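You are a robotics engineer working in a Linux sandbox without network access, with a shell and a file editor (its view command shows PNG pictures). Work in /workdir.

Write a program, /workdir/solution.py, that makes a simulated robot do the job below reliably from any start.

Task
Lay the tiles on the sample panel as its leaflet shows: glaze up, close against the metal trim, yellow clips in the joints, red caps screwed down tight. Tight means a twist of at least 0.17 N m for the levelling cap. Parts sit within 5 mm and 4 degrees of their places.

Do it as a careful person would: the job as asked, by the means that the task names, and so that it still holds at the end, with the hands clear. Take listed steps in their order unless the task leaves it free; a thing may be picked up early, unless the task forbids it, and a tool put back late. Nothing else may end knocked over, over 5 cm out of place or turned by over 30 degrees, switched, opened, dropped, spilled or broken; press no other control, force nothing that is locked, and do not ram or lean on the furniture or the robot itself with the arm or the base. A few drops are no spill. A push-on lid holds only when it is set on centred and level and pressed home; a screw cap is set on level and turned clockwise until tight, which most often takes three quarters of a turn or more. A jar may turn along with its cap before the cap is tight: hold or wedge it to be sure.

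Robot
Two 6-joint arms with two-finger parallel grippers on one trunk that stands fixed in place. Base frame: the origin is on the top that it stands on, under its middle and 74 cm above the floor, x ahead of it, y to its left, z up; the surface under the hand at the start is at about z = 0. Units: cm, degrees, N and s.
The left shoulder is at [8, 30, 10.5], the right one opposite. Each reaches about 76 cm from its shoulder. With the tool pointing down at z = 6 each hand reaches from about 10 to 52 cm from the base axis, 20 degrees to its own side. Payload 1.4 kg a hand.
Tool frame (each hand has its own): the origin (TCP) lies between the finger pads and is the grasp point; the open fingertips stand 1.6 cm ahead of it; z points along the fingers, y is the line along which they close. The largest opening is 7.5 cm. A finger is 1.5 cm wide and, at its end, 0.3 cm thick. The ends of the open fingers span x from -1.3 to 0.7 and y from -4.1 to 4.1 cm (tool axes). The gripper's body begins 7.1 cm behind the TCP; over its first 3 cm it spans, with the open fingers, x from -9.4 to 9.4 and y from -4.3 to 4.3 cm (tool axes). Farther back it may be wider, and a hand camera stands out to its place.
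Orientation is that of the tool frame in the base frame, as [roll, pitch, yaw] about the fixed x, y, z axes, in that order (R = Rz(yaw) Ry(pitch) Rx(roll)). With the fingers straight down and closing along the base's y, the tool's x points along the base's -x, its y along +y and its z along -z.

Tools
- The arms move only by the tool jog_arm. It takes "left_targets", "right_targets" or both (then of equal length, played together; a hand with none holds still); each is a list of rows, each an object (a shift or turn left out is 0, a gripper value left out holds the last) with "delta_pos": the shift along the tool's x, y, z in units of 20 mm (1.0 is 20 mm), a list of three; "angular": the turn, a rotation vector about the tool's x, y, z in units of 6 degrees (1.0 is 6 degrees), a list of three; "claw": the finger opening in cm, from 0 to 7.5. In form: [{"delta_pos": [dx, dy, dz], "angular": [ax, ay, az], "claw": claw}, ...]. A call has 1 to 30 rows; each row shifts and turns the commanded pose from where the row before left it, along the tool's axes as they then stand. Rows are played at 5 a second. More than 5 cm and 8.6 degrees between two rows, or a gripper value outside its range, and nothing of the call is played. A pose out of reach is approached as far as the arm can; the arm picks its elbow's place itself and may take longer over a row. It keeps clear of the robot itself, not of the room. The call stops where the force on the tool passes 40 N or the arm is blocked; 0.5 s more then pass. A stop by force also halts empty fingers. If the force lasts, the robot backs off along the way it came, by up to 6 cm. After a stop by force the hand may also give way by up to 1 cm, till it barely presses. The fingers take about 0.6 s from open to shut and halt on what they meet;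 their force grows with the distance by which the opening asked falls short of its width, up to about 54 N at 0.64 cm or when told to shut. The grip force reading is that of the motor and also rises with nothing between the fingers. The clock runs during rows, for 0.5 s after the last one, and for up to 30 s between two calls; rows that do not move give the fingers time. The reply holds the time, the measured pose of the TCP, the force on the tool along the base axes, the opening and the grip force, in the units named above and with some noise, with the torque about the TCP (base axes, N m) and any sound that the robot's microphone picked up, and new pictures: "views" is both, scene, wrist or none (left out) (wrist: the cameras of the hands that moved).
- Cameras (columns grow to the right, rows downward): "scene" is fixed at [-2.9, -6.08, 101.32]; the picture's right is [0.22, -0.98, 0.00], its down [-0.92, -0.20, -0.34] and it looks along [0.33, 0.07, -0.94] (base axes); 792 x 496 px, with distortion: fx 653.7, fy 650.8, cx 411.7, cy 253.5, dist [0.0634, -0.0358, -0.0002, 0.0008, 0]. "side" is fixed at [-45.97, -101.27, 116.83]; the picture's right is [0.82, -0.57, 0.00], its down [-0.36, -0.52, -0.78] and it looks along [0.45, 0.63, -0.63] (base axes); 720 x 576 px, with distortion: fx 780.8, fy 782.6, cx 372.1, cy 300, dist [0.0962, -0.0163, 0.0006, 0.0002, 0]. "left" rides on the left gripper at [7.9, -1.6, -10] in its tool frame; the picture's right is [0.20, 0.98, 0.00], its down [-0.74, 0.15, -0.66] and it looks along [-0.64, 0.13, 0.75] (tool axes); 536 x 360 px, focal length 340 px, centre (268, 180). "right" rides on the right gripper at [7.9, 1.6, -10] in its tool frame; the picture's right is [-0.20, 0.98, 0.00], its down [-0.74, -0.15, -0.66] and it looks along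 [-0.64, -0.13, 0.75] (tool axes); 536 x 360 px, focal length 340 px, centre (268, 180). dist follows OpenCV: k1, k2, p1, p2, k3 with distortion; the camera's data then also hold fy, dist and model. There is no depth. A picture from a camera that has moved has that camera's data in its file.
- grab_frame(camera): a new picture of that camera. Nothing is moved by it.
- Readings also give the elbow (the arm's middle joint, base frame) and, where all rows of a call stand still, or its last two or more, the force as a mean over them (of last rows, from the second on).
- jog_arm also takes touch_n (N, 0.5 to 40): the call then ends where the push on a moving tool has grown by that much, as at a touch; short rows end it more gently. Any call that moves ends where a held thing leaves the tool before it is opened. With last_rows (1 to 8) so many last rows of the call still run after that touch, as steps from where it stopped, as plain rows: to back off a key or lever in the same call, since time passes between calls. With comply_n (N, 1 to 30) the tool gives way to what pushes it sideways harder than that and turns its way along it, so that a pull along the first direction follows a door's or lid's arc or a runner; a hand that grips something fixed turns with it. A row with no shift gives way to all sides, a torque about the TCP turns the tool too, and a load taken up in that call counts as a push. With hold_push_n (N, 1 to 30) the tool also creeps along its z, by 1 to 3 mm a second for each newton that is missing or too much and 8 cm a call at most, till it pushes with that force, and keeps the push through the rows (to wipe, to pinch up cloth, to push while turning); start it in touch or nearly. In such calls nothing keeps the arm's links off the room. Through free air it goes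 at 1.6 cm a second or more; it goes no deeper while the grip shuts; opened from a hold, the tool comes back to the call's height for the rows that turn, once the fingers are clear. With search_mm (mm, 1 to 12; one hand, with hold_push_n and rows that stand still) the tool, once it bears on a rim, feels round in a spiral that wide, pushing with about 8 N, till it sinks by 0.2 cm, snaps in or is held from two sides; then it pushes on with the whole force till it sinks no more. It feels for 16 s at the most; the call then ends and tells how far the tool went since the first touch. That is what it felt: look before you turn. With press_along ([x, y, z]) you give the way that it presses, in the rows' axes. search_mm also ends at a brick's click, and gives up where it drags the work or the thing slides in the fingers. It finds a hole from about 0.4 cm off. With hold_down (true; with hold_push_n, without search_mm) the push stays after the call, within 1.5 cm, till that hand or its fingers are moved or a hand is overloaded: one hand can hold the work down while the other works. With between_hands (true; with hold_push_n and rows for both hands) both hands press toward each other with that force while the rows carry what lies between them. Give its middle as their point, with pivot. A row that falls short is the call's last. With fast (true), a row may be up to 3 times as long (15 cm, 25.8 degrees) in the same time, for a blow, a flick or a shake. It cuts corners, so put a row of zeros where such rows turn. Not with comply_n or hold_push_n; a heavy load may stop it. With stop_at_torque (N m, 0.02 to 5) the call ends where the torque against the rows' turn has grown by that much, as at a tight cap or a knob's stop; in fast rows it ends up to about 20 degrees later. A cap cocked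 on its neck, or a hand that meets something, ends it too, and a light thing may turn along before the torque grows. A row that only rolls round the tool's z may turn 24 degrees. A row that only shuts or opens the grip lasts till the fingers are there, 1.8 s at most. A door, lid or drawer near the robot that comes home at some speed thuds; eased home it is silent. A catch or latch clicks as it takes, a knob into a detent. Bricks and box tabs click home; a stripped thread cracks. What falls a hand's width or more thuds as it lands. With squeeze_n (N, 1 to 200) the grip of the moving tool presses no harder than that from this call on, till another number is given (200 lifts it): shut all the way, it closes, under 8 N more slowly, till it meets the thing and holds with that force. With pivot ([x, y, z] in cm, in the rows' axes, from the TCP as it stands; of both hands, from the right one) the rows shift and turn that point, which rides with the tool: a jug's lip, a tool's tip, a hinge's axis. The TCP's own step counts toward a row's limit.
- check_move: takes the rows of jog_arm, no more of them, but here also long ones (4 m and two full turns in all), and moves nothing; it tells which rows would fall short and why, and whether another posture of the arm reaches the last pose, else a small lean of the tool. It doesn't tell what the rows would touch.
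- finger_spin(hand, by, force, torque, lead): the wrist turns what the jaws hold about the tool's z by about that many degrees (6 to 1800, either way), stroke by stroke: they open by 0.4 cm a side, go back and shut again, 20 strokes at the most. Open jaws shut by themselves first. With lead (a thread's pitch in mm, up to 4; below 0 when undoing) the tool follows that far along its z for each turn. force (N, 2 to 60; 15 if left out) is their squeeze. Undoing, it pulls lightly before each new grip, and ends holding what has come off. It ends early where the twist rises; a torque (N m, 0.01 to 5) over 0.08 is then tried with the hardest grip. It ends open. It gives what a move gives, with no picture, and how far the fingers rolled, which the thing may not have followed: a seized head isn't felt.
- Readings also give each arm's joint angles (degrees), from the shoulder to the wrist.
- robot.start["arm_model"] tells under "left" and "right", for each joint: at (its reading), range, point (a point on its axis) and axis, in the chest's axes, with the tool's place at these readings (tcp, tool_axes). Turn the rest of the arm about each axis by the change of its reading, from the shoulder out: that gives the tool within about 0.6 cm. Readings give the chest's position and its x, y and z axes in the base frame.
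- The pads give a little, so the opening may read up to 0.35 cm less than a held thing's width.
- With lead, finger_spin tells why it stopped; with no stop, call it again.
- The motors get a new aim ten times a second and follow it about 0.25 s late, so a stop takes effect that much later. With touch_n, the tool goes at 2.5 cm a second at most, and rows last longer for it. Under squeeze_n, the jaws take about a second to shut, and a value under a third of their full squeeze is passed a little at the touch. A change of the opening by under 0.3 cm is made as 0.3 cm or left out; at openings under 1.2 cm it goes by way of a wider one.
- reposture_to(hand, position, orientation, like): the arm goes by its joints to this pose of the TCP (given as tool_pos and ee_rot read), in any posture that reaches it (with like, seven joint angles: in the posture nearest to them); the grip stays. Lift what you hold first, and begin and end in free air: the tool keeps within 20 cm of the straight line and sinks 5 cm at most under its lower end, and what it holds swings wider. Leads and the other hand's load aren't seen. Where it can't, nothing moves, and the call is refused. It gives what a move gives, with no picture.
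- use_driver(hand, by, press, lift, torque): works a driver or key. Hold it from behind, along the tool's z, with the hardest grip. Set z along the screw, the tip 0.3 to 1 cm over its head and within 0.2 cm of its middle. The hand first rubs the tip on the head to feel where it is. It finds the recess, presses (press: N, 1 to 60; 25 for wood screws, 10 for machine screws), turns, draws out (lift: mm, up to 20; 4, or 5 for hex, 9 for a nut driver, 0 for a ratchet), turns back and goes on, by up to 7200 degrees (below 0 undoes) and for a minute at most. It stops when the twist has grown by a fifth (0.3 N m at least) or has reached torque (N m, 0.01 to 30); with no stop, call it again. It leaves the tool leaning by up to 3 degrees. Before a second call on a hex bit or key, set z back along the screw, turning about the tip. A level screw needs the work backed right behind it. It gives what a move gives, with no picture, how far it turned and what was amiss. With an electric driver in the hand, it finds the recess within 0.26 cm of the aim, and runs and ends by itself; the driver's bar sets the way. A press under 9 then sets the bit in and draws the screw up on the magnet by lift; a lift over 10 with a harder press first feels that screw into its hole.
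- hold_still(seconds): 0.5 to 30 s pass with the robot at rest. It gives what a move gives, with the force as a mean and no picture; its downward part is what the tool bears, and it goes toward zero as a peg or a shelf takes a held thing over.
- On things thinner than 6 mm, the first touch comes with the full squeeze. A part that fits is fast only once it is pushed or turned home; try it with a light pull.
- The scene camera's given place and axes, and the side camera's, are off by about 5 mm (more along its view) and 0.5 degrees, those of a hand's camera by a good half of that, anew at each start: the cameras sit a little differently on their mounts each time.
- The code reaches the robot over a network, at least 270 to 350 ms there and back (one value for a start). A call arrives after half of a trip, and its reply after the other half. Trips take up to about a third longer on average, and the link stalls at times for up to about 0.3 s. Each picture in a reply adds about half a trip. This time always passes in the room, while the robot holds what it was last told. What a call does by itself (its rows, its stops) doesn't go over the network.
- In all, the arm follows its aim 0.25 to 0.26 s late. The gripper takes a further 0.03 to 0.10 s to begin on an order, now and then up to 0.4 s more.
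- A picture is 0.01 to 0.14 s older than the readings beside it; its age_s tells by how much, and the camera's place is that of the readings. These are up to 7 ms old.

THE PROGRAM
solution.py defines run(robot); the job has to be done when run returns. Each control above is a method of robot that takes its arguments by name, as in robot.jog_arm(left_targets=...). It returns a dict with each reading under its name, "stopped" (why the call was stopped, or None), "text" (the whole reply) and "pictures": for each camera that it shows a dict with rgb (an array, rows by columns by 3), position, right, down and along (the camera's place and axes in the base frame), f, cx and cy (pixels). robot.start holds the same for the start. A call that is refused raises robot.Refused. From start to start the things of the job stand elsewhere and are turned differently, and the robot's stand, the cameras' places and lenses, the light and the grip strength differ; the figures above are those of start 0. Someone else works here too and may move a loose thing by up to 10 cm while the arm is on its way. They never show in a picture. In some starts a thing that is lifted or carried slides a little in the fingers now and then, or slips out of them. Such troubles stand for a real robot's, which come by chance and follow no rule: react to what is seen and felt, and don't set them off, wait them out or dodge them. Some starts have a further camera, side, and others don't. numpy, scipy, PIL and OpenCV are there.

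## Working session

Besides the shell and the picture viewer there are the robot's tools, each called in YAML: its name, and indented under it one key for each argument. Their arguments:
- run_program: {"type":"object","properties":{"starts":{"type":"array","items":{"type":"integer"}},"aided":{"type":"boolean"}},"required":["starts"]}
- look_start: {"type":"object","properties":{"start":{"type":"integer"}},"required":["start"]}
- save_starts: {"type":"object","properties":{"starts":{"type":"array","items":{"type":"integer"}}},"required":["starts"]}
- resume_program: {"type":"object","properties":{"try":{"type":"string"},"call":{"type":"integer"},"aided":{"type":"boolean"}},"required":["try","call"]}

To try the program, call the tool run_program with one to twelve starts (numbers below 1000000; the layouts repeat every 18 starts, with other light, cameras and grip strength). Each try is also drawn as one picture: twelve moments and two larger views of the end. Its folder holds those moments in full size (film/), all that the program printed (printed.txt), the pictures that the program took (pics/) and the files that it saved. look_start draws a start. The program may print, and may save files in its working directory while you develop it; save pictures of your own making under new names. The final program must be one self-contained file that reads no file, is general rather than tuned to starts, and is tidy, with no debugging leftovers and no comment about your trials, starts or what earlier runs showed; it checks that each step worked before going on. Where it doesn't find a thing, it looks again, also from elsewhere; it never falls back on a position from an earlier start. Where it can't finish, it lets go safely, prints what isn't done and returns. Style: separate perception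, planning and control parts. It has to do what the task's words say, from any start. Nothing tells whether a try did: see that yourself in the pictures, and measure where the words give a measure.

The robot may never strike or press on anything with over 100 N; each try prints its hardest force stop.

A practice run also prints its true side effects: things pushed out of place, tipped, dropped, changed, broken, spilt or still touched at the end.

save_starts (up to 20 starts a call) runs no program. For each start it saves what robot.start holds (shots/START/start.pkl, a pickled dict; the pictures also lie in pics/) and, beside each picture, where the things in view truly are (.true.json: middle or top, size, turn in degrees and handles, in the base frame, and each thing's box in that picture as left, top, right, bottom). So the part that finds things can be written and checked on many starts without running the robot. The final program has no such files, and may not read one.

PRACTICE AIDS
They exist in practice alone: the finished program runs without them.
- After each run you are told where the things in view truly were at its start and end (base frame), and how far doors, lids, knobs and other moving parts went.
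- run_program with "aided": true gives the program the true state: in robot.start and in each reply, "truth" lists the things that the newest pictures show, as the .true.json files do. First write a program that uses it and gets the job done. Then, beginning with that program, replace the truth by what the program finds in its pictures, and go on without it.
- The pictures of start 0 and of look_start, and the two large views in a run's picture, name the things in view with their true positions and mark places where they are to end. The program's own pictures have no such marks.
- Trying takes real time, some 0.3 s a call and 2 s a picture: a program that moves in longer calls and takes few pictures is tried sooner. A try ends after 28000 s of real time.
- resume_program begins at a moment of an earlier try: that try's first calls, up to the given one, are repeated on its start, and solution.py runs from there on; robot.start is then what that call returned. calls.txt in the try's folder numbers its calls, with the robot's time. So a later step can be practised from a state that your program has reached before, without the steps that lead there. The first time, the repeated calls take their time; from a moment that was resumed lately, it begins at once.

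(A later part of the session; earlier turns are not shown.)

```bash
cd /workdir; cat src/40_state*
```

```text
# ======================================================================================
# Perception: what is known of the arms and the bench
# ======================================================================================

class Setback(Exception):
    """A step did not work; it may be tried again after a new look."""


# A fit or a choice that has nothing to go on is handled like any other setback.
SETBACKS = (Setback, ValueError, cv2.error)


class Calibration:
    """A Kalman filter over the panel's place and over what each arm's readings miss: for each
    joint an offset and a give under the hand's weight, a shift of the arm's base, a misfit of the
    hand on the wrist, and a small drift of the tool that fades as it travels. Its frame is the
    scene camera's base frame."""

    OFFSETS, GIVES, BASE, WRIST, DRIFT = slice(0, 6), slice(6, 12), slice(12, 15), slice(15, 21), slice(21, 27)
    ARM = {"left": np.arange(27), "right": np.arange(27, 54)}
    PANEL = np.arange(54, 57)
    GIVE = np.array([0, 0.01, 0.02, 0.075, 0.08, 0.05]) * DEG
    DRIFT_SPREAD = np.r_[[0.1] * 3, [0.25 * DEG] * 3]
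    HAND_MASS_AT, USUAL_LEVERS = (-3, 0, -10), np.array([0, 35, 24, 0, 0, 0])

    def __init__(self, start):
        self.chains = {hand: Chain(start, hand) for hand in HANDS}
        arm = np.r_[np.zeros(6), self.GIVE, np.zeros(15)]
        doubt = np.r_[np.array([0.7, 0.6, 0.6, 2.5, 2, 2]) * DEG, 0.3 * self.GIVE + 0.01 * DEG, 1.3, 1.3, 0.3,
                      [0.15] * 3, [0.3 * DEG] * 3, self.DRIFT_SPREAD]
        self.state = np.r_[arm, arm, np.zeros(3)]
        self.covariance = np.diag(np.r_[doubt, doubt, np.zeros(3)] ** 2)
        self.last_seen_from = {hand: np.eye(4) for hand in HANDS}

    def panel(self, state=None):
        x, y, yaw = (self.state if state is None else state)[self.PANEL]
        return flat_pose((x, y, 0), yaw)

    def place_panel(self, pose):
        self.state[self.PANEL] = pose[0, 3], pose[1, 3], yaw_of(pose)
        self.covariance[self.PANEL] = self.covariance[:, self.PANEL] = 0
        self.doubt_panel(0.4, 1.2 * DEG)

    def doubt_panel(self, shift, turn):
        """Allows for the panel having slid, and having turned about its middle."""
        swing = turn * np.r_[np.cross(EZ, -self.panel()[:3, :3] @ PANEL_MIDDLE)[:2], 1]
        self.covariance[np.ix_(self.PANEL, self.PANEL)] += np.diag([shift ** 2, shift ** 2, 0]) + np.outer(swing, swing)

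    def bends(self, hand, angles, state=None):
        """By how much the joints truly stand off these readings."""
        arm = (self.state if state is None else state)[self.ARM[hand]]
        pose, points, axes = self.chains[hand].forward(angles)
        levers = self.chains[hand].jacobian(make_pose(apply(pose, self.HAND_MASS_AT)), points, axes)[2]
        return arm[self.OFFSETS] - arm[self.GIVES] * (levers + self.USUAL_LEVERS)

    def tool(self, hand, angles, reading=None, state=None):
        """The tool's true pose at these joint readings; its own reading is finer than theirs."""
        arm, chain = (self.state if state is None else state)[self.ARM[hand]], self.chains[hand]
        pose = chain.forward(angles + self.bends(hand, angles, state))[0]
        if reading is not None:
            pose = pose @ inv(chain.forward(angles)[0]) @ reading
        return shifted(nudged(pose @ nudged(np.eye(4), arm[self.WRIST]), arm[self.DRIFT]), arm[self.BASE])

    def angles_for(self, hand, tool, seed=None):
        """The joint readings at which the tool is truly at this pose, limits aside, or None."""
        arm = self.state[self.ARM[hand]]
        flange = nudged(shifted(tool, -arm[self.BASE]), -arm[self.DRIFT]) @ inv(nudged(np.eye(4), arm[self.WRIST]))
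        true = self.chains[hand].inverse(flange, seed)
        return None if true is None else true - self.bends(hand, true - self.bends(hand, true))

    def arrive(self, hand, reading):
        """Lets the drift fade for the way that the tool has come since its last look."""
        way = step_between(self.last_seen_from[hand], reading)
        kept = 0.95 * np.exp(-norm(way[:3]) / 20 - norm(way[3:]) / (70 * DEG))
        drift = self.ARM[hand][self.DRIFT]
        self.state[drift] *= kept
        self.covariance[drift] *= kept
        self.covariance[:, drift] *= kept
        self.covariance[drift, drift] += (1 - kept ** 2) * self.DRIFT_SPREAD ** 2
        self.last_seen_from[hand] = reading

    def slopes(self, hand, angles):
        """How the panel's pose, as seen from the hand, changes with each part of the state."""
        tool, panel = self.tool(hand, angles), self.panel()
        slopes = np.zeros((6, len(self.state)))
        for i in np.r_[self.ARM[hand], self.PANEL]:
            state = self.state.copy()
            state[i] += 1e-5
            seen = tool @ inv(self.tool(hand, angles, None, state)) @ self.panel(state)
            slopes[:, i] = step_between(panel, seen) / 1e-5
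        return slopes

    def expected_spread(self, slopes):
        return slopes @ self.covariance @ slopes.T

    def surprise(self, slopes, seen):
        step = step_between(self.panel(), seen)
        return step @ np.linalg.solve(self.expected_spread(slopes), step)

    def absorb(self, hand, angles, slopes, fit):
        """Takes in a fit of the panel that was made with the expected spread as its prior."""
        expected, tool = self.expected_spread(slopes), self.tool(hand, angles)
        gain = self.covariance @ slopes.T @ inv(expected)
        for _ in range(3):
            self.state += gain @ step_between(tool @ inv(self.tool(hand, angles)) @ self.panel(), fit.pose)
        self.covariance -= gain @ (expected - fit.covariance) @ gain.T
        self.covariance = (self.covariance + self.covariance.T) / 2


class Part:
    """A tile, clip or cap. It is sure once a hand's camera has measured its pose."""

    def __init__(self, kind, pose, sure=False):
        self.kind, self.pose, self.sure = kind, pose, sure
        self.slot, self.held, self.grips_tried = None, False, []

    @property
    def middle(self):
        return apply(self.pose, self.kind.middle)

    @property
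    def loose(self):
        return self.slot is None and not self.held


class Bench:
    """Where the board, the panel and the parts are."""

    def __init__(self, calibration):
        self.calibration, self.board, self.parts = calibration, np.eye(4), []

    @property
    def panel(self):
        return self.calibration.panel()

    def loose(self, kind):
        return [part for part in self.parts if part.kind is kind and part.loose]

    def carry_along(self, former_panel):
        """Moves what lies on the panel with it, after the panel's pose has changed."""
        for part in self.parts:
            if part.slot is not None:
                part.pose = self.panel @ inv(former_panel) @ part.pose

    def in_work_area(self, places):
        local = (np.asarray(places)[..., :2] - self.board[:2, 3]) @ self.board[:2, :2]
        return ((local > BOARD[0][:2] - (26, 6)) & (local < BOARD[1][:2] + (5, 6))).all(-1)

    def on_panel(self, point, margin=0.0):
        local = apply(inv(self.panel), point)[:2]
        return bool((local > PANEL_LOW[:2] - margin).all() and (local < PANEL_HIGH[:2] + margin).all())

    def on_rack(self, part):
        """Whether a tile lies squarely on a rack."""
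        local = inv(self.board) @ part.pose
        return (part.kind.shape == "tile" and abs(local[0, 1]) < 0.12
                and np.abs(local[1, 3] - np.array(RACKS)).min() < 1.5
                and np.abs(local[0, 3] - np.array(RACK_PLACES)).min() < 1.5)

    def offset(self, slot, part):
        """How far a part is off a slot, in the panel's frame: its shift and its turn."""
        local = inv(self.panel) @ part.pose
        return local[:3, 3] - slot.pose[:3, 3], (yaw_of(local) + np.pi / 2) % np.pi - np.pi / 2

    def faces(self, but=None):
        """The boxes on whose top a part may lie."""
        boxes = [(self.board, *size) for size in (BOARD, *RAILS)]
        boxes += [(self.panel, *size) for size in (*TRIMS, (PANEL_LOW, np.r_[PANEL_HIGH[:2], RIB_TOP]))]
        return boxes + [(part.pose, *standing(TILE)) for part in self.parts
                        if part.kind.shape == "tile" and part is not but and part.sure and not part.held]

    def heights(self, places, but=None):
        """The height of the topmost face at each place."""
        places = np.asarray(places, np.float32)[..., :2]
        heights = np.zeros(places.shape[:-1], np.float32)
        for pose, low, high in self.faces(but):
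            local = (places - pose[:2, 3]) @ pose[:2, :2]
            inside = ((local > low[:2]) & (local < high[:2])).all(-1)
            heights = np.maximum(heights, inside * (pose[2, 3] + high[2] + local @ pose[2, :2]))
        return heights

    def unsunk(self, part):
        """A part's pose, raised if it was measured a little below all the faces under it."""
        corners = apply(part.pose, part.kind.corners)
        return shifted(part.pose, np.clip(self.heights(corners, part).min() - corners[:, 2].min(), 0, 0.6) * EZ)

    def levels_near(self, pose, kind, but=None):
        """The heights of the faces that a part at about this pose may stand on."""
        levels = np.unique(self.heights(apply(pose, footprint(kind)), but).round(2))
        return [*levels, *[SLAB_TOP] * (kind is CLIP and self.on_panel(pose[:3, 3]))]

    def resting_steps(self, tile, steps):
        """Completes level steps from a tile's flat pose with the rise and tilt at which it would rest."""
        pose, points = flat_pose(tile.pose[:3, 3], yaw_of(tile.pose)), footprint(tile.kind)
        arms = (points @ pose[:3, :3].T)[None]
        turns = steps[:, 5, None, None]
        places = pose[:3, 3] + steps[:, None, :3] + np.cos(turns) * arms + np.sin(turns) * np.cross(EZ, arms)
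        heights = self.heights(places, tile)
        slopes = np.array(list(itertools.product((0, -5, 5, -10, 10, -16, 16, -24, 24, -32, 32),
                                                 (0, -3, 3, -6, 6, -9, 9, -12, 12, -16, 16, -20, 20)))) * DEG
        middles = np.array([(heights - (points[:, :2] @ np.sin(slope)).astype(np.float32)).max(1) for slope in slopes])
        best = (middles + 0.3 * norm(slopes, axis=1)[:, None]).argmin(0)
        tilts = np.c_[slopes[best, 1], -slopes[best, 0], 0 * best] @ pose[:3, :3].T
        rises = middles[best, np.arange(len(steps))] - pose[2, 3]
        return pose, steps + np.c_[np.outer(rises, EZ), tilts]

    def blockers(self, but=None, panel=None):
        """The boxes that may hide something from a camera, if need be with the panel at another pose."""
        move = np.eye(4) if panel is None else panel @ inv(self.panel)
        boxes = [(move @ self.panel, *size) for size in (*TRIMS, (PANEL_LOW + 0.15, PANEL_HIGH - 0.15))]
        for part in self.parts:
            if part is not but and (part.sure or part.kind.shape == "tile"):
                pose = part.pose if part.held else move @ part.pose
                boxes += [(pose, low - 0.04, high + 0.04) for low, high in part.kind.boxes]
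        return boxes

    def note(self, kind, pose, sure):
        """Enters a loose part, in place of one of its kind that was thought to be about there."""
        middle = apply(pose, kind.middle)
        near = [part for part in self.loose(kind) if norm((part.middle - middle)[:2]) < 2.2]
        if not near:
            self.parts.append(Part(kind, pose, sure))
            return self.parts[-1]
        part = min(near, key=lambda part: norm(part.middle - middle))
        turned = kind.shape == "tile" and abs(part.pose[:3, 0] @ pose[:3, 1]) > 0.12
        if sure or turned or not part.sure or norm((part.middle - middle)[:2]) > 1.5:
            part.pose, part.sure = pose, sure
        return part


class Eyes:
    """Takes pictures and keeps the calibration and the bench up to date with them."""

    HELD_SPREAD = {"tile": spread((0.5, 0.1, 0.12), np.array([2, 3, 1.2]) * DEG),
                   "clip": spread((0.3, 0.15, 0.15), np.array([1, 1.5, 1.5]) * DEG),
                   "cap": spread((0.4, 0.12, 0.2), np.array([1.5, 2.5, 1]) * DEG)}

    def __init__(self, link, bench):
        self.link, self.bench, self.calibration = link, bench, bench.calibration
        pictures = link.robot.start["pictures"]
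        self.given_mounts = {hand: inv(link.tools[hand]) @ View(pictures[hand]).pose for hand in HANDS}
        self.mounts, self.finger_views = dict(self.given_mounts), {hand: [] for hand in HANDS}

    def learn_mount(self, arm, picture):
        view = View(picture, arm.opening)
        view.pose = self.given_mounts[arm.hand]
        self.finger_views[arm.hand].append(view)
        mount = camera_mount(self.finger_views[arm.hand])
        if mount is not None:
            self.mounts[arm.hand] = mount

    def look(self, arm, learn_mount=False):
        """A hand's view, posed on the bench. Measures the part in the hand and the panel on the way."""
        picture = self.link.picture(arm.hand)
        if learn_mount:
            self.learn_mount(arm, picture)
        view = View(picture, arm.opening)
        view.pose = self.mounts[arm.hand]
        view.mask_gripper(np.eye(4))
        if arm.load is not None:
            self.measure_load(arm, view)
        self.calibration.arrive(arm.hand, arm.reading)
        view.pose = arm.tool @ self.mounts[arm.hand]
        view.shows_panel = self.measure_panel(arm, view)
        if arm.load is not None:
            arm.load.pose = view.pose @ inv(self.mounts[arm.hand]) @ arm.in_hand
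        return view

    def measure_load(self, arm, view):
        kind = arm.load.kind
        edges, doubt = part_edges(kind), self.HELD_SPREAD[kind.shape]
        fit = fit_part(view, kind, arm.in_hand, doubt, reach=8)
        if fit.share < 0.85 or kind.shape == "tile":
            steps = step_grid((2.4, 0.2), None, (0.8, 0.2), None, (16 * DEG, 2 * DEG), None)
            start = search_edges(view, edges, arm.in_hand, steps)
            other = fit_part(view, kind, start, doubt, reach=6)
            fit = other if other.merit > fit.merit + 12 else fit
        if fit.share < 0.5 or fit.agreed < 15:
            raise Setback(f"the {kind.name} is not seen in the hand")
        arm.in_hand = fit.pose
        view.load_fit = fit  #dev

    def open_edges(self, view, pose):
        """The edges of the panel that nothing hides if it has this pose."""
        blockers, edges = self.bench.blockers(panel=pose), []
        for points, directions, cue in panel_edges(view, pose):
            keep = ~hidden(view.pose[:3, 3], apply(pose, points), blockers)
            edges.append((points[keep], directions[keep], cue))
        return edges

    def measure_panel(self, arm, view):
        """Fits the panel if enough of it shows, and corrects the calibration and the view's pose."""
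        calibration, former = self.calibration, self.bench.panel
        if arm.load is not None:
            arm.load.pose = arm.tool @ arm.in_hand
        shown = sum(view.shows(apply(former, edge[0])).sum() for edge in self.open_edges(view, former))
        if shown < 30:
            return False
        slopes = calibration.slopes(arm.hand, arm.angles)
        expected = calibration.expected_spread(slopes)
        wide = expected + spread(1.0, 1.5 * DEG)

        def fit_from(start, doubt):
            return fit_edges([view], self.open_edges, former, doubt, start=start)

        def merit(fit):
            return fit.merit - 2 * min(calibration.surprise(slopes, fit.pose), 35)

        fits = [fit_from(former, expected)]
        for aside in (0.25, -0.25, 0.5, -0.5):
            if max(fit.share for fit in fits) < 0.9 and shown >= 70:
                fits.append(fit_from(former @ make_pose(aside * EY), expected + spread(0.2, 0.2 * DEG)))
        if max(fit.share for fit in fits) < 0.9 and shown >= 70:
            steps = step_grid((1.2, 0.3), (1.6, 0.08), None, None, None, None)
            fits.append(fit_from(search_edges(view, self.open_edges, former, steps, span=2), wide))
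        if max(fit.share for fit in fits) < 0.8 and shown >= 70:
            parts = [apply(part.pose, piece) for part in self.bench.parts if not part.loose
                     for piece in part.kind.pieces]
            start = search_panel(view, former, view.cover(parts, 4))
            fits += [] if start is None else [fit_from(start, wide)]
        best = max(fits, key=merit)
        slide = self.slide(view, best.pose, expected)
        if abs(slide) > 0.25:
            best = fit_from(best.pose @ make_pose(slide * EX), wide)
        view.panel_fit = best  #dev
        if best.share < 0.62 + 0.25 * np.exp(-best.agreed / 60) or best.agreed < (25 if best is fits[0] else 60):
            return False
        if calibration.surprise(slopes, best.pose) > 30:
            calibration.doubt_panel(1.0, 3 * DEG)
        calibration.absorb(arm.hand, arm.angles, slopes, fit_from(best.pose, calibration.expected_spread(slopes)))
        self.bench.carry_along(former)
        view.pose = arm.tool @ self.mounts[arm.hand]
        return True

    def slide(self, view, pose, expected):
        """How far along its ribs the panel lies from a fitted pose. The ribs themselves do not tell,
        and the trim's two rims look alike."""
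        slides, way, former = np.arange(-3.5, 3.5, 0.04), pose[:3, 0], self.bench.panel
        blockers = self.bench.blockers(panel=pose)
        scores = slide_scores(view, pose, slides, blockers)
        for part in self.bench.parts:
            if part.kind.shape == "tile" and part.slot is not None and part.slot.done:
                scores += glaze_scores(view, part.kind, pose @ inv(former) @ part.pose, way, slides, blockers)
        offsets = slides + (pose - former)[:3, 3] @ way
        return slides[np.argmax(scores - np.minimum(offsets ** 2 / (way @ expected[:3, :3] @ way), 12))]

    def shown_share(self, view, part, pose=None):
        """How much of a part's outline lies in the free part of the view."""
        pose = part.pose if pose is None else pose
        points = apply(pose, np.vstack([edge[0] for edge in part_edges(part.kind)(view, pose)]))
        return (view.shows(points) & ~hidden(view.pose[:3, 3], points, self.bench.blockers(part))).mean()

    def settled(self, view, part, fit):
        """The fit with the part flat on the face under it, if that suits the picture as well."""
        level = min(self.bench.levels_near(fit.pose, part.kind, part), key=lambda level: abs(level - fit.pose[2, 3]))
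        if tilt_of(fit.pose) > (3 if part.kind.shape == "tile" else 9) * DEG or abs(level - fit.pose[2, 3]) > 0.7:
            return fit
        flat = flat_pose(view.on_level(view.project(fit.pose[:3, 3]), level), yaw_of(fit.pose))
        doubt = spread((0.5, 0.5, 0.03 if view.shows_panel else 0.1), np.array([0.3, 0.3, 5]) * DEG)
        other = fit_part(view, part.kind, flat, doubt, self.bench.blockers(part), reach=4)
        return other if other.agreed >= 0.85 * fit.agreed else fit

    def measure(self, view, part):
        """Measures a loose part that is about where it is thought to be."""
        blockers, within = self.bench.blockers(part), 0.75 if part.sure else 2.0
        turn = None if part.kind is CAP else (6 * DEG, 1.5 * DEG) if part.sure else (10 * DEG, 2 * DEG)
        start, steps = part.pose, step_grid(*[(within, 0.15 if part.sure else 0.2)] * 2, None, None, None, turn)
        if part.kind.shape == "tile" and not part.sure:
            start, steps = self.bench.resting_steps(part, steps)
        start = search_edges(view, part_edges(part.kind, blockers), start, steps, blockers)
        fit = fit_part(view, part.kind, start, spread((0.5, 0.5, 0.3), np.array([3, 3, 5]) * DEG), blockers)
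        fit = self.settled(view, part, fit)
        view.part_fit = fit  #dev
        if fit.share < 0.6 or fit.agreed < 25:
            return False
        part.pose, part.sure = fit.pose, True
        return True

    def locate(self, view, part, within):
        """Measures a part that stands level on the panel, up to so far along the panel's axes from
        where it is thought to be. Gives the deviations that remain along these axes."""
        blockers, axes = self.bench.blockers(part), np.kron(np.eye(2), self.bench.panel[:3, :3])
        turn = None if part.kind is CAP else (6 * DEG, 1.5 * DEG)
        steps = step_grid(*[(distance, 0.12) for distance in within], None, None, turn) @ axes.T
        doubt = axes @ spread(0.02 + 0.7 * np.array(within), np.array([0.1, 0.1, 5]) * DEG) @ axes.T
        starts = part.pose, search_edges(view, part_edges(part.kind, blockers), part.pose, steps, blockers)
        fit = max((fit_part(view, part.kind, start, doubt, blockers, reach=5, noise=1.9) for start in starts),
                  key=lambda fit: fit.merit)
        view.part_fit = fit  #dev
        if fit.share < (0.45 if part.kind.shape == "tile" else 0.55) or fit.agreed < 12:
            return np.full(3, np.inf)
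        part.pose = flat_pose(np.r_[fit.pose[:2, 3], (fit if within[2] else part).pose[2, 3]], yaw_of(fit.pose))
        return np.sqrt(np.diag(axes.T @ fit.covariance @ axes)[:3])

    def unexplained(self, view, kind, margin):
        """The kind's colour in the view, without the parts that are laid or held."""
        mask = colour_mask(view, kind)
        for part in self.bench.parts:
            if part.kind is kind and not part.loose:
                mask &= ~silhouette(view, kind, part.pose, margin)
        return mask

    def grounded(self, view, place):
        """Follows the ray through a place to 1.3 cm over the face under it. Gives that face's point."""
        pixel = view.project(place)
        for level in (TILE_TOP, RIB_TOP, RACK_TOP, BOARD_TOP, 0.0):
            place = view.on_level(pixel, level + 1.3)
            if self.bench.heights(place) > level - 0.3:
                break
        return place - 1.3 * EZ

    def detect(self, view):
        """Measures each loose clip and cap that a hand's view shows whole."""
        for kind in (CLIP, CAP):
            for patch, place, area in blobs(view, self.unexplained(view, kind, 6), 2.0):
                if not (1.5 < area < 40 and norm(place - view.pose[:3, 3]) < 27 and self.bench.in_work_area(place)):
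                    continue
                place = self.grounded(view, place)
                near = min(self.bench.loose(kind), key=lambda part: norm(part.middle - place), default=None)
                near = near if near is not None and norm((near.middle - place)[:2]) < 3 else Part(kind, np.eye(4))
                fit, quality = fit_blob(view, kind, patch, place[2], self.bench.blockers(near))
                if quality > 0.78 and self.shown_share(view, near, fit.pose) > 0.8:
                    self.bench.note(kind, self.settled(view, near, fit).pose, True)

    def scene(self, picture, arms):
        view = View(picture)
        for arm in arms:
            view.free[view.cover(arm.hulls())] = 0
        return view

    def find_panel(self, view, anew):
        """Takes the panel's pose from the scene picture, anew or if it is clearly no longer where it was."""
        pose, quality = find_panel(view)
        former = self.bench.panel
        if anew and quality < 0.2:
            raise Setback("the panel is not seen")
        if anew or quality > 0.3 and norm(apply(pose, PANEL_MIDDLE) - apply(former, PANEL_MIDDLE)) > 2.5:
            self.calibration.place_panel(pose)
            self.bench.carry_along(former)

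    def find_loose_parts(self, view):
        """Makes the list of loose parts agree with the scene picture."""
        bench, found = self.bench, []
        for kind in KINDS:
            missing = kind.count - sum(part.kind is kind and not part.loose for part in bench.parts)
            poses = itertools.islice(self.sightings(view, kind), missing + (kind.shape != "tile"))
            seen = [bench.note(kind, pose, False) for pose in poses]
            found += seen + [part for part in bench.loose(kind) if part not in seen][:max(0, missing - len(set(seen)))]
        bench.parts = [part for part in bench.parts if part in found or not part.loose]

    def sightings(self, view, kind):
        """Rough poses of what may be loose parts of a kind, the likeliest first."""
        return self.loose_tiles(view, kind) if kind.shape == "tile" else self.loose_patches(view, kind)

    def loose_tiles(self, view, kind):
        def allowed(places):
            inside = self.bench.in_work_area(places)
            for part in self.bench.parts:
                if part.kind is kind and part.slot is not None:
                    inside &= (np.abs((places - part.pose[:2, 3]) @ part.pose[:2, :2]) > (2.2, 5)).any(2)
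            return inside

        for pose in find_tiles(view, kind, allowed):
            known = min(self.bench.loose(kind), key=lambda part: norm(part.middle - pose[:3, 3]), default=None)
            known = known if known is not None and norm((known.middle - pose[:3, 3])[:2]) < 2.2 else None
            level = np.percentile(self.bench.heights(apply(pose, footprint(kind)), known), 96)
            glaze = view.on_level(view.project(pose[:3, 3] + TILE[2] * EZ), level + TILE[2])
            yield make_pose(glaze - TILE[2] * EZ, pose[:3, :3])

    def loose_patches(self, view, kind):
        places = [self.grounded(view, place) for _, place, area in blobs(view, self.unexplained(view, kind, 4), 1.5)
                  if 2.2 < area < 30 and self.bench.in_work_area(place)]
        laid = [part.middle for part in self.bench.parts if part.kind is kind and part.slot is not None]
        places = [place for place in places if all(norm((place - middle)[:2]) > 3 for middle in laid)]
        in_front = apply(self.bench.board, PANEL_MIDDLE - 12 * EX)
        return map(make_pose, sorted(places, key=lambda place: norm(place - in_front)))
```

```bash
cd /workdir; cat src/50_planning*
```

```text
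# ======================================================================================
# Planning
# ======================================================================================

def tool_pose(tip, heading, lean=0.0):
    """The tool with its fingertips at a point, its camera looking along the heading, and its
    fingers leaning that way from straight down."""
    turn = rotation(heading * EZ) @ rotation(-lean * EY) @ np.diag([-1.0, 1, -1])
    return make_pose(tip - FINGERTIP * turn[:, 2], turn)


def screwing(place, level, heading, lean):
    """The tool at the neck of a cap whose underside is at this level."""
    return tool_pose(np.r_[place[:2], level + NECK_START + 0.1 + BLADE * np.sin(lean)], heading, lean)


def fingertip_level(tool):
    return apply(tool, np.array([(-BLADE, 0, FINGERTIP), (BLADE, 0, FINGERTIP)]))[:, 2].min()


def backed(tool, distance):
    return shifted(tool, -distance * tool[:3, 2])


def wire(corners, spacing):
    """Points along the edges of a box, or of a piece given as two sections of four corners."""
    pairs = [(i, i + 4) for i in range(4)] + [(i + k, (i + 1) % 4 + k) for i in range(4) for k in (0, 4)]
    return np.vstack([corners] + [along(corners[i], corners[j], int(norm(corners[i] - corners[j]) / spacing))[0]
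                                  for i, j in pairs])


def box_wire(low, high, spacing):
    return wire(box(low, high)[[0, 1, 3, 2, 4, 5, 7, 6]], spacing)


def distance_to(points, corners):
    """The least distance from any of the points to a line through the corners."""
    gaps = []
    for first, second in zip(corners, corners[1:]):
        share = np.clip((points - first) @ (second - first) / norm(second - first) ** 2, 0, 1)
        gaps.append(norm(points - first - np.outer(share, second - first), axis=1).min())
    return min(gaps)


@functools.lru_cache(maxsize=None)
def gripper_points(opening):
    fingers = [wire(piece, 0.5 if piece[:, 2].max() > -2 else 1.0) for piece in finger_pieces(opening)]
    points = np.vstack(fingers + [box_wire(*PALM, 1.5), box_wire(*CAMERA_BODY, 1.8)])
    return np.unique(points.round(2), axis=0)


def part_points(kind):
    return kind.corners if kind is CAP else np.vstack([box_wire(*size, 0.6) for size in kind.boxes])


class Obstacles:
    """Upright prisms, each a rectangle grown by a radius. Fingertips may come close to the
    top of those that parts lie on."""

    TALL, NEAR, POST = 99.0, 0.3, 3.8

    def __init__(self, bench, but=()):
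        self.rows = []
        self.add_box(bench.board, (-200, -200, 0), (200, 200, 0), self.NEAR)
        for size in (BOARD, *RAILS):
            self.add_box(bench.board, *size, self.NEAR)
        self.add_box(bench.panel, PANEL_LOW, np.r_[PANEL_HIGH[:2], RIB_TOP], self.NEAR)
        for trim in TRIMS:
            self.add_box(bench.panel, *trim, self.NEAR)
        for start, top in ((3.3, 1.5), (4.4, 4), (6.2, 8), (8.8, 13), (11.8, 26)):
            self.add_box(bench.board, (start, -60, 0), (40, 30, top))
        self.add_post((0, 0), 5.0, 3.0)
        self.add_post((0, 0), self.POST, self.TALL)
        for chain in bench.calibration.chains.values():
            self.add_box(make_pose(chain.base * (1, 1, 0)), (-6, -11, 0), (4.5, 11, 2.2))
        for part in bench.parts:
            if part.held or part in but:
                continue
            if part.kind.shape != "tile" and not part.sure:
                self.add_post(part.middle, 2.8, part.pose[2, 3] + 4.6)
            elif part.kind is CAP and tilt_of(part.pose) < 35 * DEG:
                for radius, height in ((SKIRT_RADIUS, 1.0), (NECK_RADIUS + 0.1, CAP_HEIGHT)):
                    self.add_post(apply(part.pose, 0.8 * height * EZ), radius,
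                                  apply(part.pose, ring(radius, height))[:, 2].max())
            else:
                for size in part.kind.boxes:
                    self.add_box(part.pose, *size, self.NEAR * (part.kind.shape == "tile"))
        self.rows = np.array(self.rows, np.float32)

    def add_post(self, centre, radius, top):
        self.rows.append((centre[0], centre[1], 1, 0, 0, 0, radius, top, 0))

    def add_box(self, pose, low, high, allowance=0.0):
        corners = apply(pose, box(low, high))
        centre, size, angle = cv2.minAreaRect(corners[:, :2].astype(np.float32))
        self.rows.append((*centre, np.cos(angle * DEG), np.sin(angle * DEG), size[0] / 2, size[1] / 2, 0,
                          corners[:, 2].max(), allowance))

    def gaps(self, points):
        """How far each point is beside each prism, and how far above it."""
        x, y, cosine, sine, half_x, half_y, radius, top, _ = self.rows.T
        points = points.astype(np.float32)
        dx, dy = points[:, :1] - x, points[:, 1:2] - y
        beside = np.hypot(np.maximum(np.abs(dx * cosine + dy * sine) - half_x, 0),
                          np.maximum(np.abs(dy * cosine - dx * sine) - half_y, 0)) - radius
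        return beside, points[:, 2:] - top

    def clearance(self, points):
        beside, above = self.gaps(points)
        return np.maximum(np.where(beside > 0, beside, -9), above + self.rows[:, 8]).min()

    def lift(self, points, side, height):
        """How much higher the points must be to pass with these margins over all that is not tall."""
        beside, above = self.gaps(points)
        return max(0.0, ((height - above) * (beside < side) * (self.rows[:, 7] < self.TALL)).max())


class Grip:
    """A way to hold a part: the tool's pose in the part's frame, and the part's width between the pads.
    A steep grip takes a part that lies on its side or stands on its head."""

    def __init__(self, height, heading, lean, width, cost=0.0, offset=0.0):
        self.steep = abs(lean) > 45
        tip = 0, offset, height + BLADE * abs(np.sin(lean * DEG)) * (not self.steep)
        self.pose = tool_pose(tip, heading * DEG, lean * DEG)
        self.pose = backed(self.pose, -0.2 * self.steep * (1 + width))
        self.width, self.cost = width, cost + (lean / 14) ** 2
        self.opening = min(width + (2.8 if width < 2 else 2.2), WIDEST)

    def cramped(self):
        """The same grip for where there is little room: less widely opened and, if steep, less deep."""
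        grip = copy.copy(self)
        grip.pose, grip.opening, grip.cost = backed(self.pose, 0.35 * self.steep), self.width + 1.0, self.cost + 8
        return grip


STEM_SIDES, STEEP = ((90, STEM[0], 0), (0, STEM[1], 5)), (60, 75, 88, -60, -75, -88)
GRIPS = {"tile": [Grip(0.22 + 0.005 * abs(lean), heading, lean, TILE[0])
                  for lean in (0, 8, 16, 24, 32, -12) for heading in (90, -90)],
         "clip": [Grip(2.0, heading, lean, width, cost)
                  for lean in (0, 10, 20, 30, -12, -24) for heading, width, cost in STEM_SIDES],
         "cap": [Grip(1.6, 0, lean, 2 * NECK_RADIUS) for lean in (0, 12, 24, -15)]}
SPARE_GRIPS = {"tile": [Grip(0.3, 90, lean, TILE[0], 9 + abs(offset), offset)
                        for lean in (0, 20) for offset in (0, 2, -2, 3.5, -3.5)],
               "clip": [Grip(2.1, heading, lean, width, cost) for lean in STEEP for heading, width, cost in STEM_SIDES],
               "cap": [Grip(2.2, 0, lean, 2 * NECK_RADIUS) for lean in STEEP]
               + [Grip(0.15, 0, lean, 2 * SKIRT_RADIUS) for lean in (150, -150, 170, -170)]}
GRIPS["tile"] += [grip.cramped() for grip in GRIPS["tile"]]
SPARE_GRIPS = {shape: grips + [grip.cramped() for grip in grips] for shape, grips in SPARE_GRIPS.items()}
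SYMMETRIES = {shape: [flat_pose((0, 0, 0), yaw * DEG) for yaw in range(0, 360, step)]
              for shape, step in (("tile", 180), ("clip", 180), ("cap", 20))}
SKEWS = {"tile": [[(0, 0, 0)]],
         "clip": [[(0, 0, 0)], list(itertools.product((0, -15, 15), (0,), (0, -18, 18))),
                  list(itertools.product((0, -25, 25), (0,), (0, -30, 30)))],
         "cap": [[(0, 0, 0)], [(-15, 0, 0), (15, 0, 0)]]}


def turning_cost(kind, symmetry):
    """A tile is rather not swung round above the work."""
    return 2.0 * (kind.shape == "tile" and symmetry[0, 0] < 0)


class Planner:
    """Chooses hands, grips, viewpoints and paths."""

    CLEAR, HOVER, UNREACHABLE = 0.3, 3.5, 30.0
    TILE_ASIDE = 1.4
    PARKED = np.array([62, -10, 102, 74, 90, 0]) * DEG

    def __init__(self, bench):
        self.bench, self.calibration, self.chains = bench, bench.calibration, bench.calibration.chains
        self.other_arm = {hand: self.skeleton(other, self.parked(other)) for hand, other in zip(HANDS, HANDS[::-1])}

    def parked(self, hand):
        return self.PARKED * (SIDE[hand] * np.sign(self.chains[hand].axes[0, 2]), 1, 1, 1, 1, 1)

    def posture(self, hand, tool, seed=None):
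        """The joint readings for a true pose of the tool, or None if it is beyond the joints' limits."""
        chain = self.chains[hand]
        if seed is None and (norm(tool[:2, 3] - chain.base[:2]) > 68 or abs(chain.seed(tool)[5]) > 135 * DEG):
            return None
        angles = self.calibration.angles_for(hand, tool, seed)
        return angles if angles is not None and chain.slack(angles) >= 0 else None

    def skeleton(self, hand, angles):
        """An arm's foot, shoulder, elbow and wrist joints."""
        joints = self.chains[hand].forward(angles)[1]
        return np.vstack([joints[0] * (1, 1, 0), joints[1:]])

    def rooms(self, hand, angles, points):
        """The room between points of the tool and the arm's own column, between the arm and
        the other one, which is parked, and between its links and the post."""
        points, own = apply(self.chains[hand].forward(angles)[0], points), self.skeleton(hand, angles)
        links = np.linspace(own[2:-1], own[3:], 6).reshape(-1, 3)
        return np.array([distance_to(points, own[:3]) - 5.3,
                         min(distance_to(points, self.other_arm[hand]) - 7.0,
                             distance_to(links, self.other_arm[hand]) - 11.5),
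                         norm(links[:, :2], axis=1).min() - Obstacles.POST - 4.0])

    def strain(self, hand, angles):
        """A cost that grows near the joints' limits and with the wrist turned far."""
        return max(0.0, 1 - self.chains[hand].slack(angles) / (12 * DEG)) ** 2 * 2 + 0.15 * angles[5] ** 2

    def reach_cost(self, hand, tools, opening, obstacles, clear=CLEAR, lead=None):
        """What it costs to pass through these tool poses; None if one is out of reach or not clear.
        To press on something, the command has to lead the last pose."""
        angles, cost = None, 0.0
        for tool in tools:
            angles = self.posture(hand, tool, angles)
            if angles is None or self.rooms(hand, angles, gripper_points(round(opening, 1))).min() < 0:
                return None
            cost = max(cost, self.strain(hand, angles))
        if lead is not None and self.posture(hand, shifted(tools[-1], lead), angles) is None:
            return None
        clearance = min(obstacles.clearance(apply(tool, gripper_points(round(opening, 1)))) for tool in tools)
        return cost + 3 * max(0.0, 0.45 - clearance) if clearance >= clear else None

    def take(self, hand, part, grip, obstacles):
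        """The cost of taking a part with this grip, and the tool's pose in the part's frame. A light
        part may be taken askew, since the pads turn it square as they shut."""
        pose, options = self.bench.unsunk(part), []
        for skews in SKEWS[part.kind.shape]:
            for symmetry, skew in itertools.product(SYMMETRIES[part.kind.shape], skews):
                relative = symmetry @ grip.pose @ turn_about(0.7 * EZ, rotation(np.array(skew) * DEG))
                tool = pose @ relative
                if tool[2, 2] < -0.7:
                    cost = self.reach_cost(hand, (tool, backed(tool, self.HOVER)), grip.opening, obstacles)
                    if cost is not None:
                        cost += turning_cost(part.kind, symmetry) + 3 * part.grips_tried.count((hand, grip))
                        options.append((cost + (norm(skew) / 14) ** 2, relative))
            if options or grip.width == STEM[1] and not grip.steep:
                break
        return min(options, key=lambda option: option[0], default=None)

    def nearly_laid(self, slot, part):
        """Whether a loose part lies so that it need only be pushed home or screwed down. A tile
        that would have to cross a rib is rather taken again, as long as a finger fits behind it."""
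        shift, yaw = self.bench.offset(slot, part)
        low, high, turn, tilt = {"tile": ((-3.5, -2.5, -0.2), (0.5, 0.5, 0.2), 8, 2),
                                 "clip": ((-5, -0.2, -0.1), (0.5, 0.2, 0.1), 5, 3),
                                 "cap": ((-0.7, -0.7, -0.4), (0.7, 0.7, 1.3), 180, 12)}[slot.kind.shape]
        near = ((shift > low) & (shift < high)).all() and abs(yaw) < turn * DEG and tilt_of(part.pose) < tilt * DEG
        return near and not (slot.kind.shape == "tile" and shift[1] < -0.35 and self.takes(part, GRIPS["tile"]))

    def lay(self, hand, slot, grip_pose, width, obstacles, clear=CLEAR, near=None):
        """The cost of laying a part that is held so, and the pose in which it is set down; if a
        pose is given, one that is turned little from it."""
        shape, options = slot.kind.shape, []
        ways = {"tile": ((0, -self.TILE_ASIDE, 2.0), (0, -self.TILE_ASIDE, 0.25), (0, 0.4, 0.25)),
                "clip": ((0, 0, 2.0), (0, 0, 0)), "cap": ((0, 0, 3.7), (0, 0, 0))}[shape]
        lead = 1.1 * self.bench.panel[:3, 1] if shape == "tile" else None
        for short in {"tile": (1.2, 1.6, 2.0), "clip": (2.6,), "cap": (0.0,)}[shape]:
            for symmetry in SYMMETRIES[shape]:
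                pose = self.bench.panel @ shifted(slot.pose, -short * EX) @ symmetry
                tools = [shifted(pose @ grip_pose, self.bench.panel[:3, :3] @ shift) for shift in ways]
                cost = self.reach_cost(hand, tools, width + 0.7, obstacles, clear, lead)
                if cost is not None:
                    cost += turning_cost(slot.kind, symmetry) if near is None else 9 * norm(step_between(near, pose)[3:])
                    options.append((cost + short, pose))
            if options:
                break
        return min(options, key=lambda option: option[0], default=None)

    def takes(self, part, grips):
        obstacles = Obstacles(self.bench, [part])
        options = {(hand, grip): self.take(hand, part, grip, obstacles) for hand in HANDS for grip in grips}
        return {key: option for key, option in options.items() if option is not None}

    def lays(self, slot, but):
        obstacles = Obstacles(self.bench, but + slot.beneath())
        options = {(hand, grip): self.lay(hand, slot, grip.pose, grip.width, obstacles)
                   for hand in HANDS for grip in GRIPS[slot.kind.shape]}
        return {key: option for key, option in options.items() if option is not None}

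    def route(self, takes, lays):
        """The cheapest (cost, hand, grip, tool's pose at the part) that serves both to take and to lay."""
        options = [(cost + lays[hand, grip][0] + grip.cost, hand, grip, relative)
                   for (hand, grip), (cost, relative) in takes.items() if (hand, grip) in lays]
        return min(options, key=lambda option: option[0], default=(self.UNREACHABLE, None, None, None))

    def choose(self, slots):
        """The part for the first of these slots, so that the others can be served too, and its route.
        A part that lies on the panel or on another tile goes first. Tiles are rather not carried
        over the rows that are laid."""
        parts = self.bench.loose(slots[0].kind)
        takes = [self.takes(part, GRIPS[part.kind.shape]) for part in parts]
        routes = [[self.route(take, lays) for take in takes]
                  for lays in (self.lays(slot, parts) for slot in slots[:len(parts)])]
        urgent = [self.bench.on_panel(part.middle, 2) or part.pose[2, 3] > RACK_TOP + 0.4 and part.kind.shape == "tile"
                  for part in parts]

        def rank(order):
            beyond = [max(0.0, self.bench.offset(slot, parts[i])[0][0]) * (slot.kind.shape == "tile")
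                      for slot, i in zip(slots, order)]
            costs = [row[i][0] + 0.05 * way ** 2 for row, i, way in zip(routes, order, beyond)]
            return not urgent[order[0]], sum(costs) + 0.05 * costs[0]

        first = min(itertools.permutations(range(len(parts)), len(routes)), key=rank)[0]
        return (parts[first], *routes[0][first][1:])

    def spots(self, part, helper):
        """Free, level places for a part, the handiest for that hand first."""
        bench, base = self.bench, self.chains[helper].base
        others = [apply(other.pose, footprint(other.kind))
                  for other in bench.parts if other is not part and not other.held]
        others = np.vstack(others + [apply(bench.panel, box_wire(PANEL_LOW, PANEL_HIGH, 1))])[:, :2]
        under = footprint(part.kind) + 0.8 * np.sign(footprint(part.kind))
        spots = [bench.board @ make_pose((x, y, RACK_TOP))
                 for x in RACK_PLACES for y in RACKS if part.kind.shape == "tile"]
        for x, y in itertools.product(np.arange(-36.8, -22, 1.5), np.arange(-50, 20, 2.5)):
            pose = bench.board @ make_pose((x, y, 0))
            heights = bench.heights(apply(pose, under), part)
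            if np.ptp(heights) < 0.05 and heights[0] < BOARD_TOP + 0.05:
                spots.append(shifted(pose, heights[0] * EZ))
        gaps = [norm(apply(pose, footprint(part.kind))[:, None, :2] - others, axis=2).min() for pose in spots]
        costs = [abs(norm((pose[:3, 3] - base)[:2]) - 30) + 3 * max(0.0, 4.5 - gap)
                 + 0.15 * norm(pose[:3, 3] - part.middle) + 2 * max(0.0, 17 - norm(pose[:2, 3]))
                 for pose, gap in zip(spots, gaps)]
        return [spots[i] for i in np.argsort(costs) if gaps[i] > 2.2]

    def aside(self, hand, part, grip_pose, opening, helper):
        """A pose to put a part down in, from which the helper can take it again; None if there is none.
        A part in a steep grip may be let go at a slant from which it falls on its feet, and a cap
        that stood on its head is laid on its side."""
        obstacles, kind = Obstacles(self.bench, [part]), part.kind
        lean = np.arctan2(-grip_pose[2, 0], -grip_pose[2, 2]) / DEG
        rest, regrip, slants = 0, GRIPS[kind.shape][0], (0,) if abs(lean) < 40 else (15, 25, 38)
        if abs(lean) > 120:
            rest, regrip, slants = CAP_LYING, SPARE_GRIPS[kind.shape][1], CAP_LYING + np.array([0, 12, 24])
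        axis = np.sign(lean) * grip_pose[:3, 1]
        yaws = np.arange(0, 360, 180 if kind.shape == "tile" else 30) * DEG
        for spot in self.spots(part, helper)[:40]:
            options = []
            for yaw, slant in itertools.product(yaws, slants):
                pose, rested = (resting_pose(kind, spot[:3, :3] @ rotation(yaw * EZ) @ rotation(angle * DEG * axis),
                                             spot[:3, 3], spot[2, 3]) for angle in (slant, rest))
                tool = pose @ grip_pose
                cost = self.reach_cost(hand, (tool, shifted(tool, 2 * EZ)), opening, obstacles)
                again = cost is not None and self.take(helper, Part(kind, rested), regrip, obstacles)
                if again:
                    options.append((cost + again[0] + 3 * slant * DEG, pose))
            if options:
                return min(options, key=lambda option: option[0])[1]
        return None

    def helper(self, slot):
        """The hand that lays a part in the slot most easily."""
        lays = self.lays(slot, self.bench.loose(slot.kind))
        if not lays:
            raise Setback(f"no hand reaches the place of the {slot}")
        return min(lays, key=lambda key: lays[key][0] + key[1].cost)[0]

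    def detour(self, part, helper):
        """The hand, grip and tool's pose with which a part can be moved to a better place, or None."""
        takes = self.takes(part, GRIPS[part.kind.shape] + SPARE_GRIPS[part.kind.shape])
        for hand, grip in sorted(takes, key=lambda key: takes[key][0] + 0.2 * key[1].cost)[:6]:
            if self.aside(hand, part, grip.pose, grip.width + 1.2, helper) is not None:
                return hand, grip, takes[hand, grip][1]
        return None

    def strokes(self, slot, opening):
        """The hand and the lean with which a cap is best screwed down, and the headings of a stroke."""
        obstacles, options = Obstacles(self.bench, [slot.part] + slot.beneath()), []
        for hand, lean in itertools.product(HANDS, np.array([0, 10, 20, 30]) * DEG):
            run = []
            for heading in np.arange(200, -201, -10) * DEG:
                tools = [screwing(slot.part.pose[:3, 3], level, heading, lean)
                         for level in (THREAD_START + 0.3, TILE_TOP)]
                run = run + [heading] if self.reach_cost(hand, tools, opening, obstacles) is not None else []
                if len(run) > 5:
                    stroke = run[-19:]
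                    cost = 2 * lean - len(stroke) * 10 * DEG + 0.01 * abs(np.mean(stroke))
                    options.append((cost, hand, lean, stroke))
        if not options:
            raise Setback(f"the {slot} cannot be reached for turning")
        return min(options, key=lambda option: option[0])[1:]

    def viewpoints(self, hand, target, heading=None, lean=15 * DEG, distance=7.5, opening=WIDEST):
        """Tool poses from which the hand's camera sees a point, with their costs, the best first."""
        obstacles, options = Obstacles(self.bench), []
        headings, leans = np.arange(-180, 180, 15) * DEG, np.array([-15, 0, 15, 30]) * DEG
        for own_heading, own_lean in itertools.product(headings, leans):
            tool = tool_pose(np.zeros(3), own_heading, own_lean)
            tool[:3, 3] = target - tool[:3, :3] @ (-1.5, 0, distance)
            angles = self.posture(hand, tool)
            body = gripper_points(opening)
            if angles is not None and min(obstacles.clearance(apply(tool, body)), *self.rooms(hand, angles, body)) > 1:
                aside = 0 if heading is None else 2 * (1 - np.cos(own_heading - heading))
                options.append((self.strain(hand, angles) + 2 * aside + 3 * (own_lean - lean) ** 2, tool))
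        return sorted(options, key=lambda option: option[0])

    def pusher(self, hand, part, contact, direction, travel, near):
        """The pose, near a given one, in which the shut fingers touch a part to push it.
        For a clip the fingertips lead, so that they meet its stem low down and do not tip it."""
        obstacles, options = Obstacles(self.bench, [part]), []
        slant, height, thickness = (20 * DEG, 0.85, 0.3) if part.kind is CLIP else (0.0, 0.2, 0.38)
        for turn, lean in itertools.product((90, -90), (0, 8, 16, 24, 32, -12)):
            heading = np.arctan2(direction[1], direction[0]) + turn * DEG
            tip = contact + (height + BLADE * abs(np.sin(lean * DEG))) * EZ - thickness * direction
            tool = turn_about(tip, rotation(slant * np.cross(direction, EZ))) @ tool_pose(tip, heading, lean * DEG)
            tools = [shifted(tool, shift)
                     for shift in (2.5 * EZ - 0.6 * direction, -0.6 * direction, (travel - 0.4) * direction)]
            cost = self.reach_cost(hand, tools, 0.0, obstacles, 0.05, 1.6 * direction)
            if cost is not None:
                options.append((cost + (lean / 20) ** 2 + norm(step_between(near, tool)[3:]), tool))
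        return min(options, key=lambda option: option[0])[1] if options else None

    def path(self, hand, start, goal, body):
        """Three runs of postures: up from the start, across above all things and round what is tall,
        and down to the goal. A long way also clears parts that may have been moved. body holds the
        points of the gripper and its load in the tool's frame."""
        chain, obstacles = self.chains[hand], Obstacles(self.bench)
        way = step_between(chain.forward(start)[0], chain.forward(goal)[0])
        count = 2 + int(max(norm(way[:3]) / 1.2, np.abs(goal - start).max() / (4 * DEG)))
        line = start + np.linspace(0, 1, count)[:, None] * (goal - start)
        slope = 0.5 * np.maximum(np.abs(np.subtract.outer(np.arange(count), np.arange(count))) - 1, 0)
        pillars = np.array([chain.base, self.other_arm[hand][0], np.zeros(3)])
        floor = BOARD_TOP + STEM[2] + 1.0 if norm(way[:2]) > 9 else 0.0

        def moved(angles, height, *outwards):
            pose = chain.forward(angles)[0]
            shift = height * EZ + sum(by * unit((pose[:3, 3] - pillar) * (1, 1, 0))
                                      for by, pillar in zip(outwards, pillars))
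            return chain.nearest(shifted(pose, shift), angles) if norm(shift) > 0.01 else angles

        def needs_at(angles):
            points, rooms = apply(self.calibration.tool(hand, angles), body), self.rooms(hand, angles, body)
            rooms[2] = min(rooms[2], norm(points[:, :2], axis=1).min() - Obstacles.POST - 0.5)
            return np.r_[max(obstacles.lift(points, 1.2, 1.5), floor - points[:, 2].min()), 0.5 - rooms]

        across, detours = line, np.zeros((count, 4))
        for attempt in range(7):
            needs = np.array([needs_at(angles) for angles in across])
            needs[[0, -1], 1:] = 0
            if needs.max() < 0.25 + 0.15 * attempt:
                break
            detours = (np.maximum(needs, 0) + detours - slope[:, :, None]).max(1)
            detours[[0, -1], 1:] = 0
            across = [moved(angles, *detour) for angles, detour in zip(line, detours)]
        else:
            raise Setback("no clear path is found")
        up, down = ([moved(end, height) for height in np.linspace(0, top, 2 + int(top))] if top > 0.05 else []
                    for end, top in ((start, detours[0, 0]), (goal, detours[-1, 0])))
        return up, across, down[::-1]
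```

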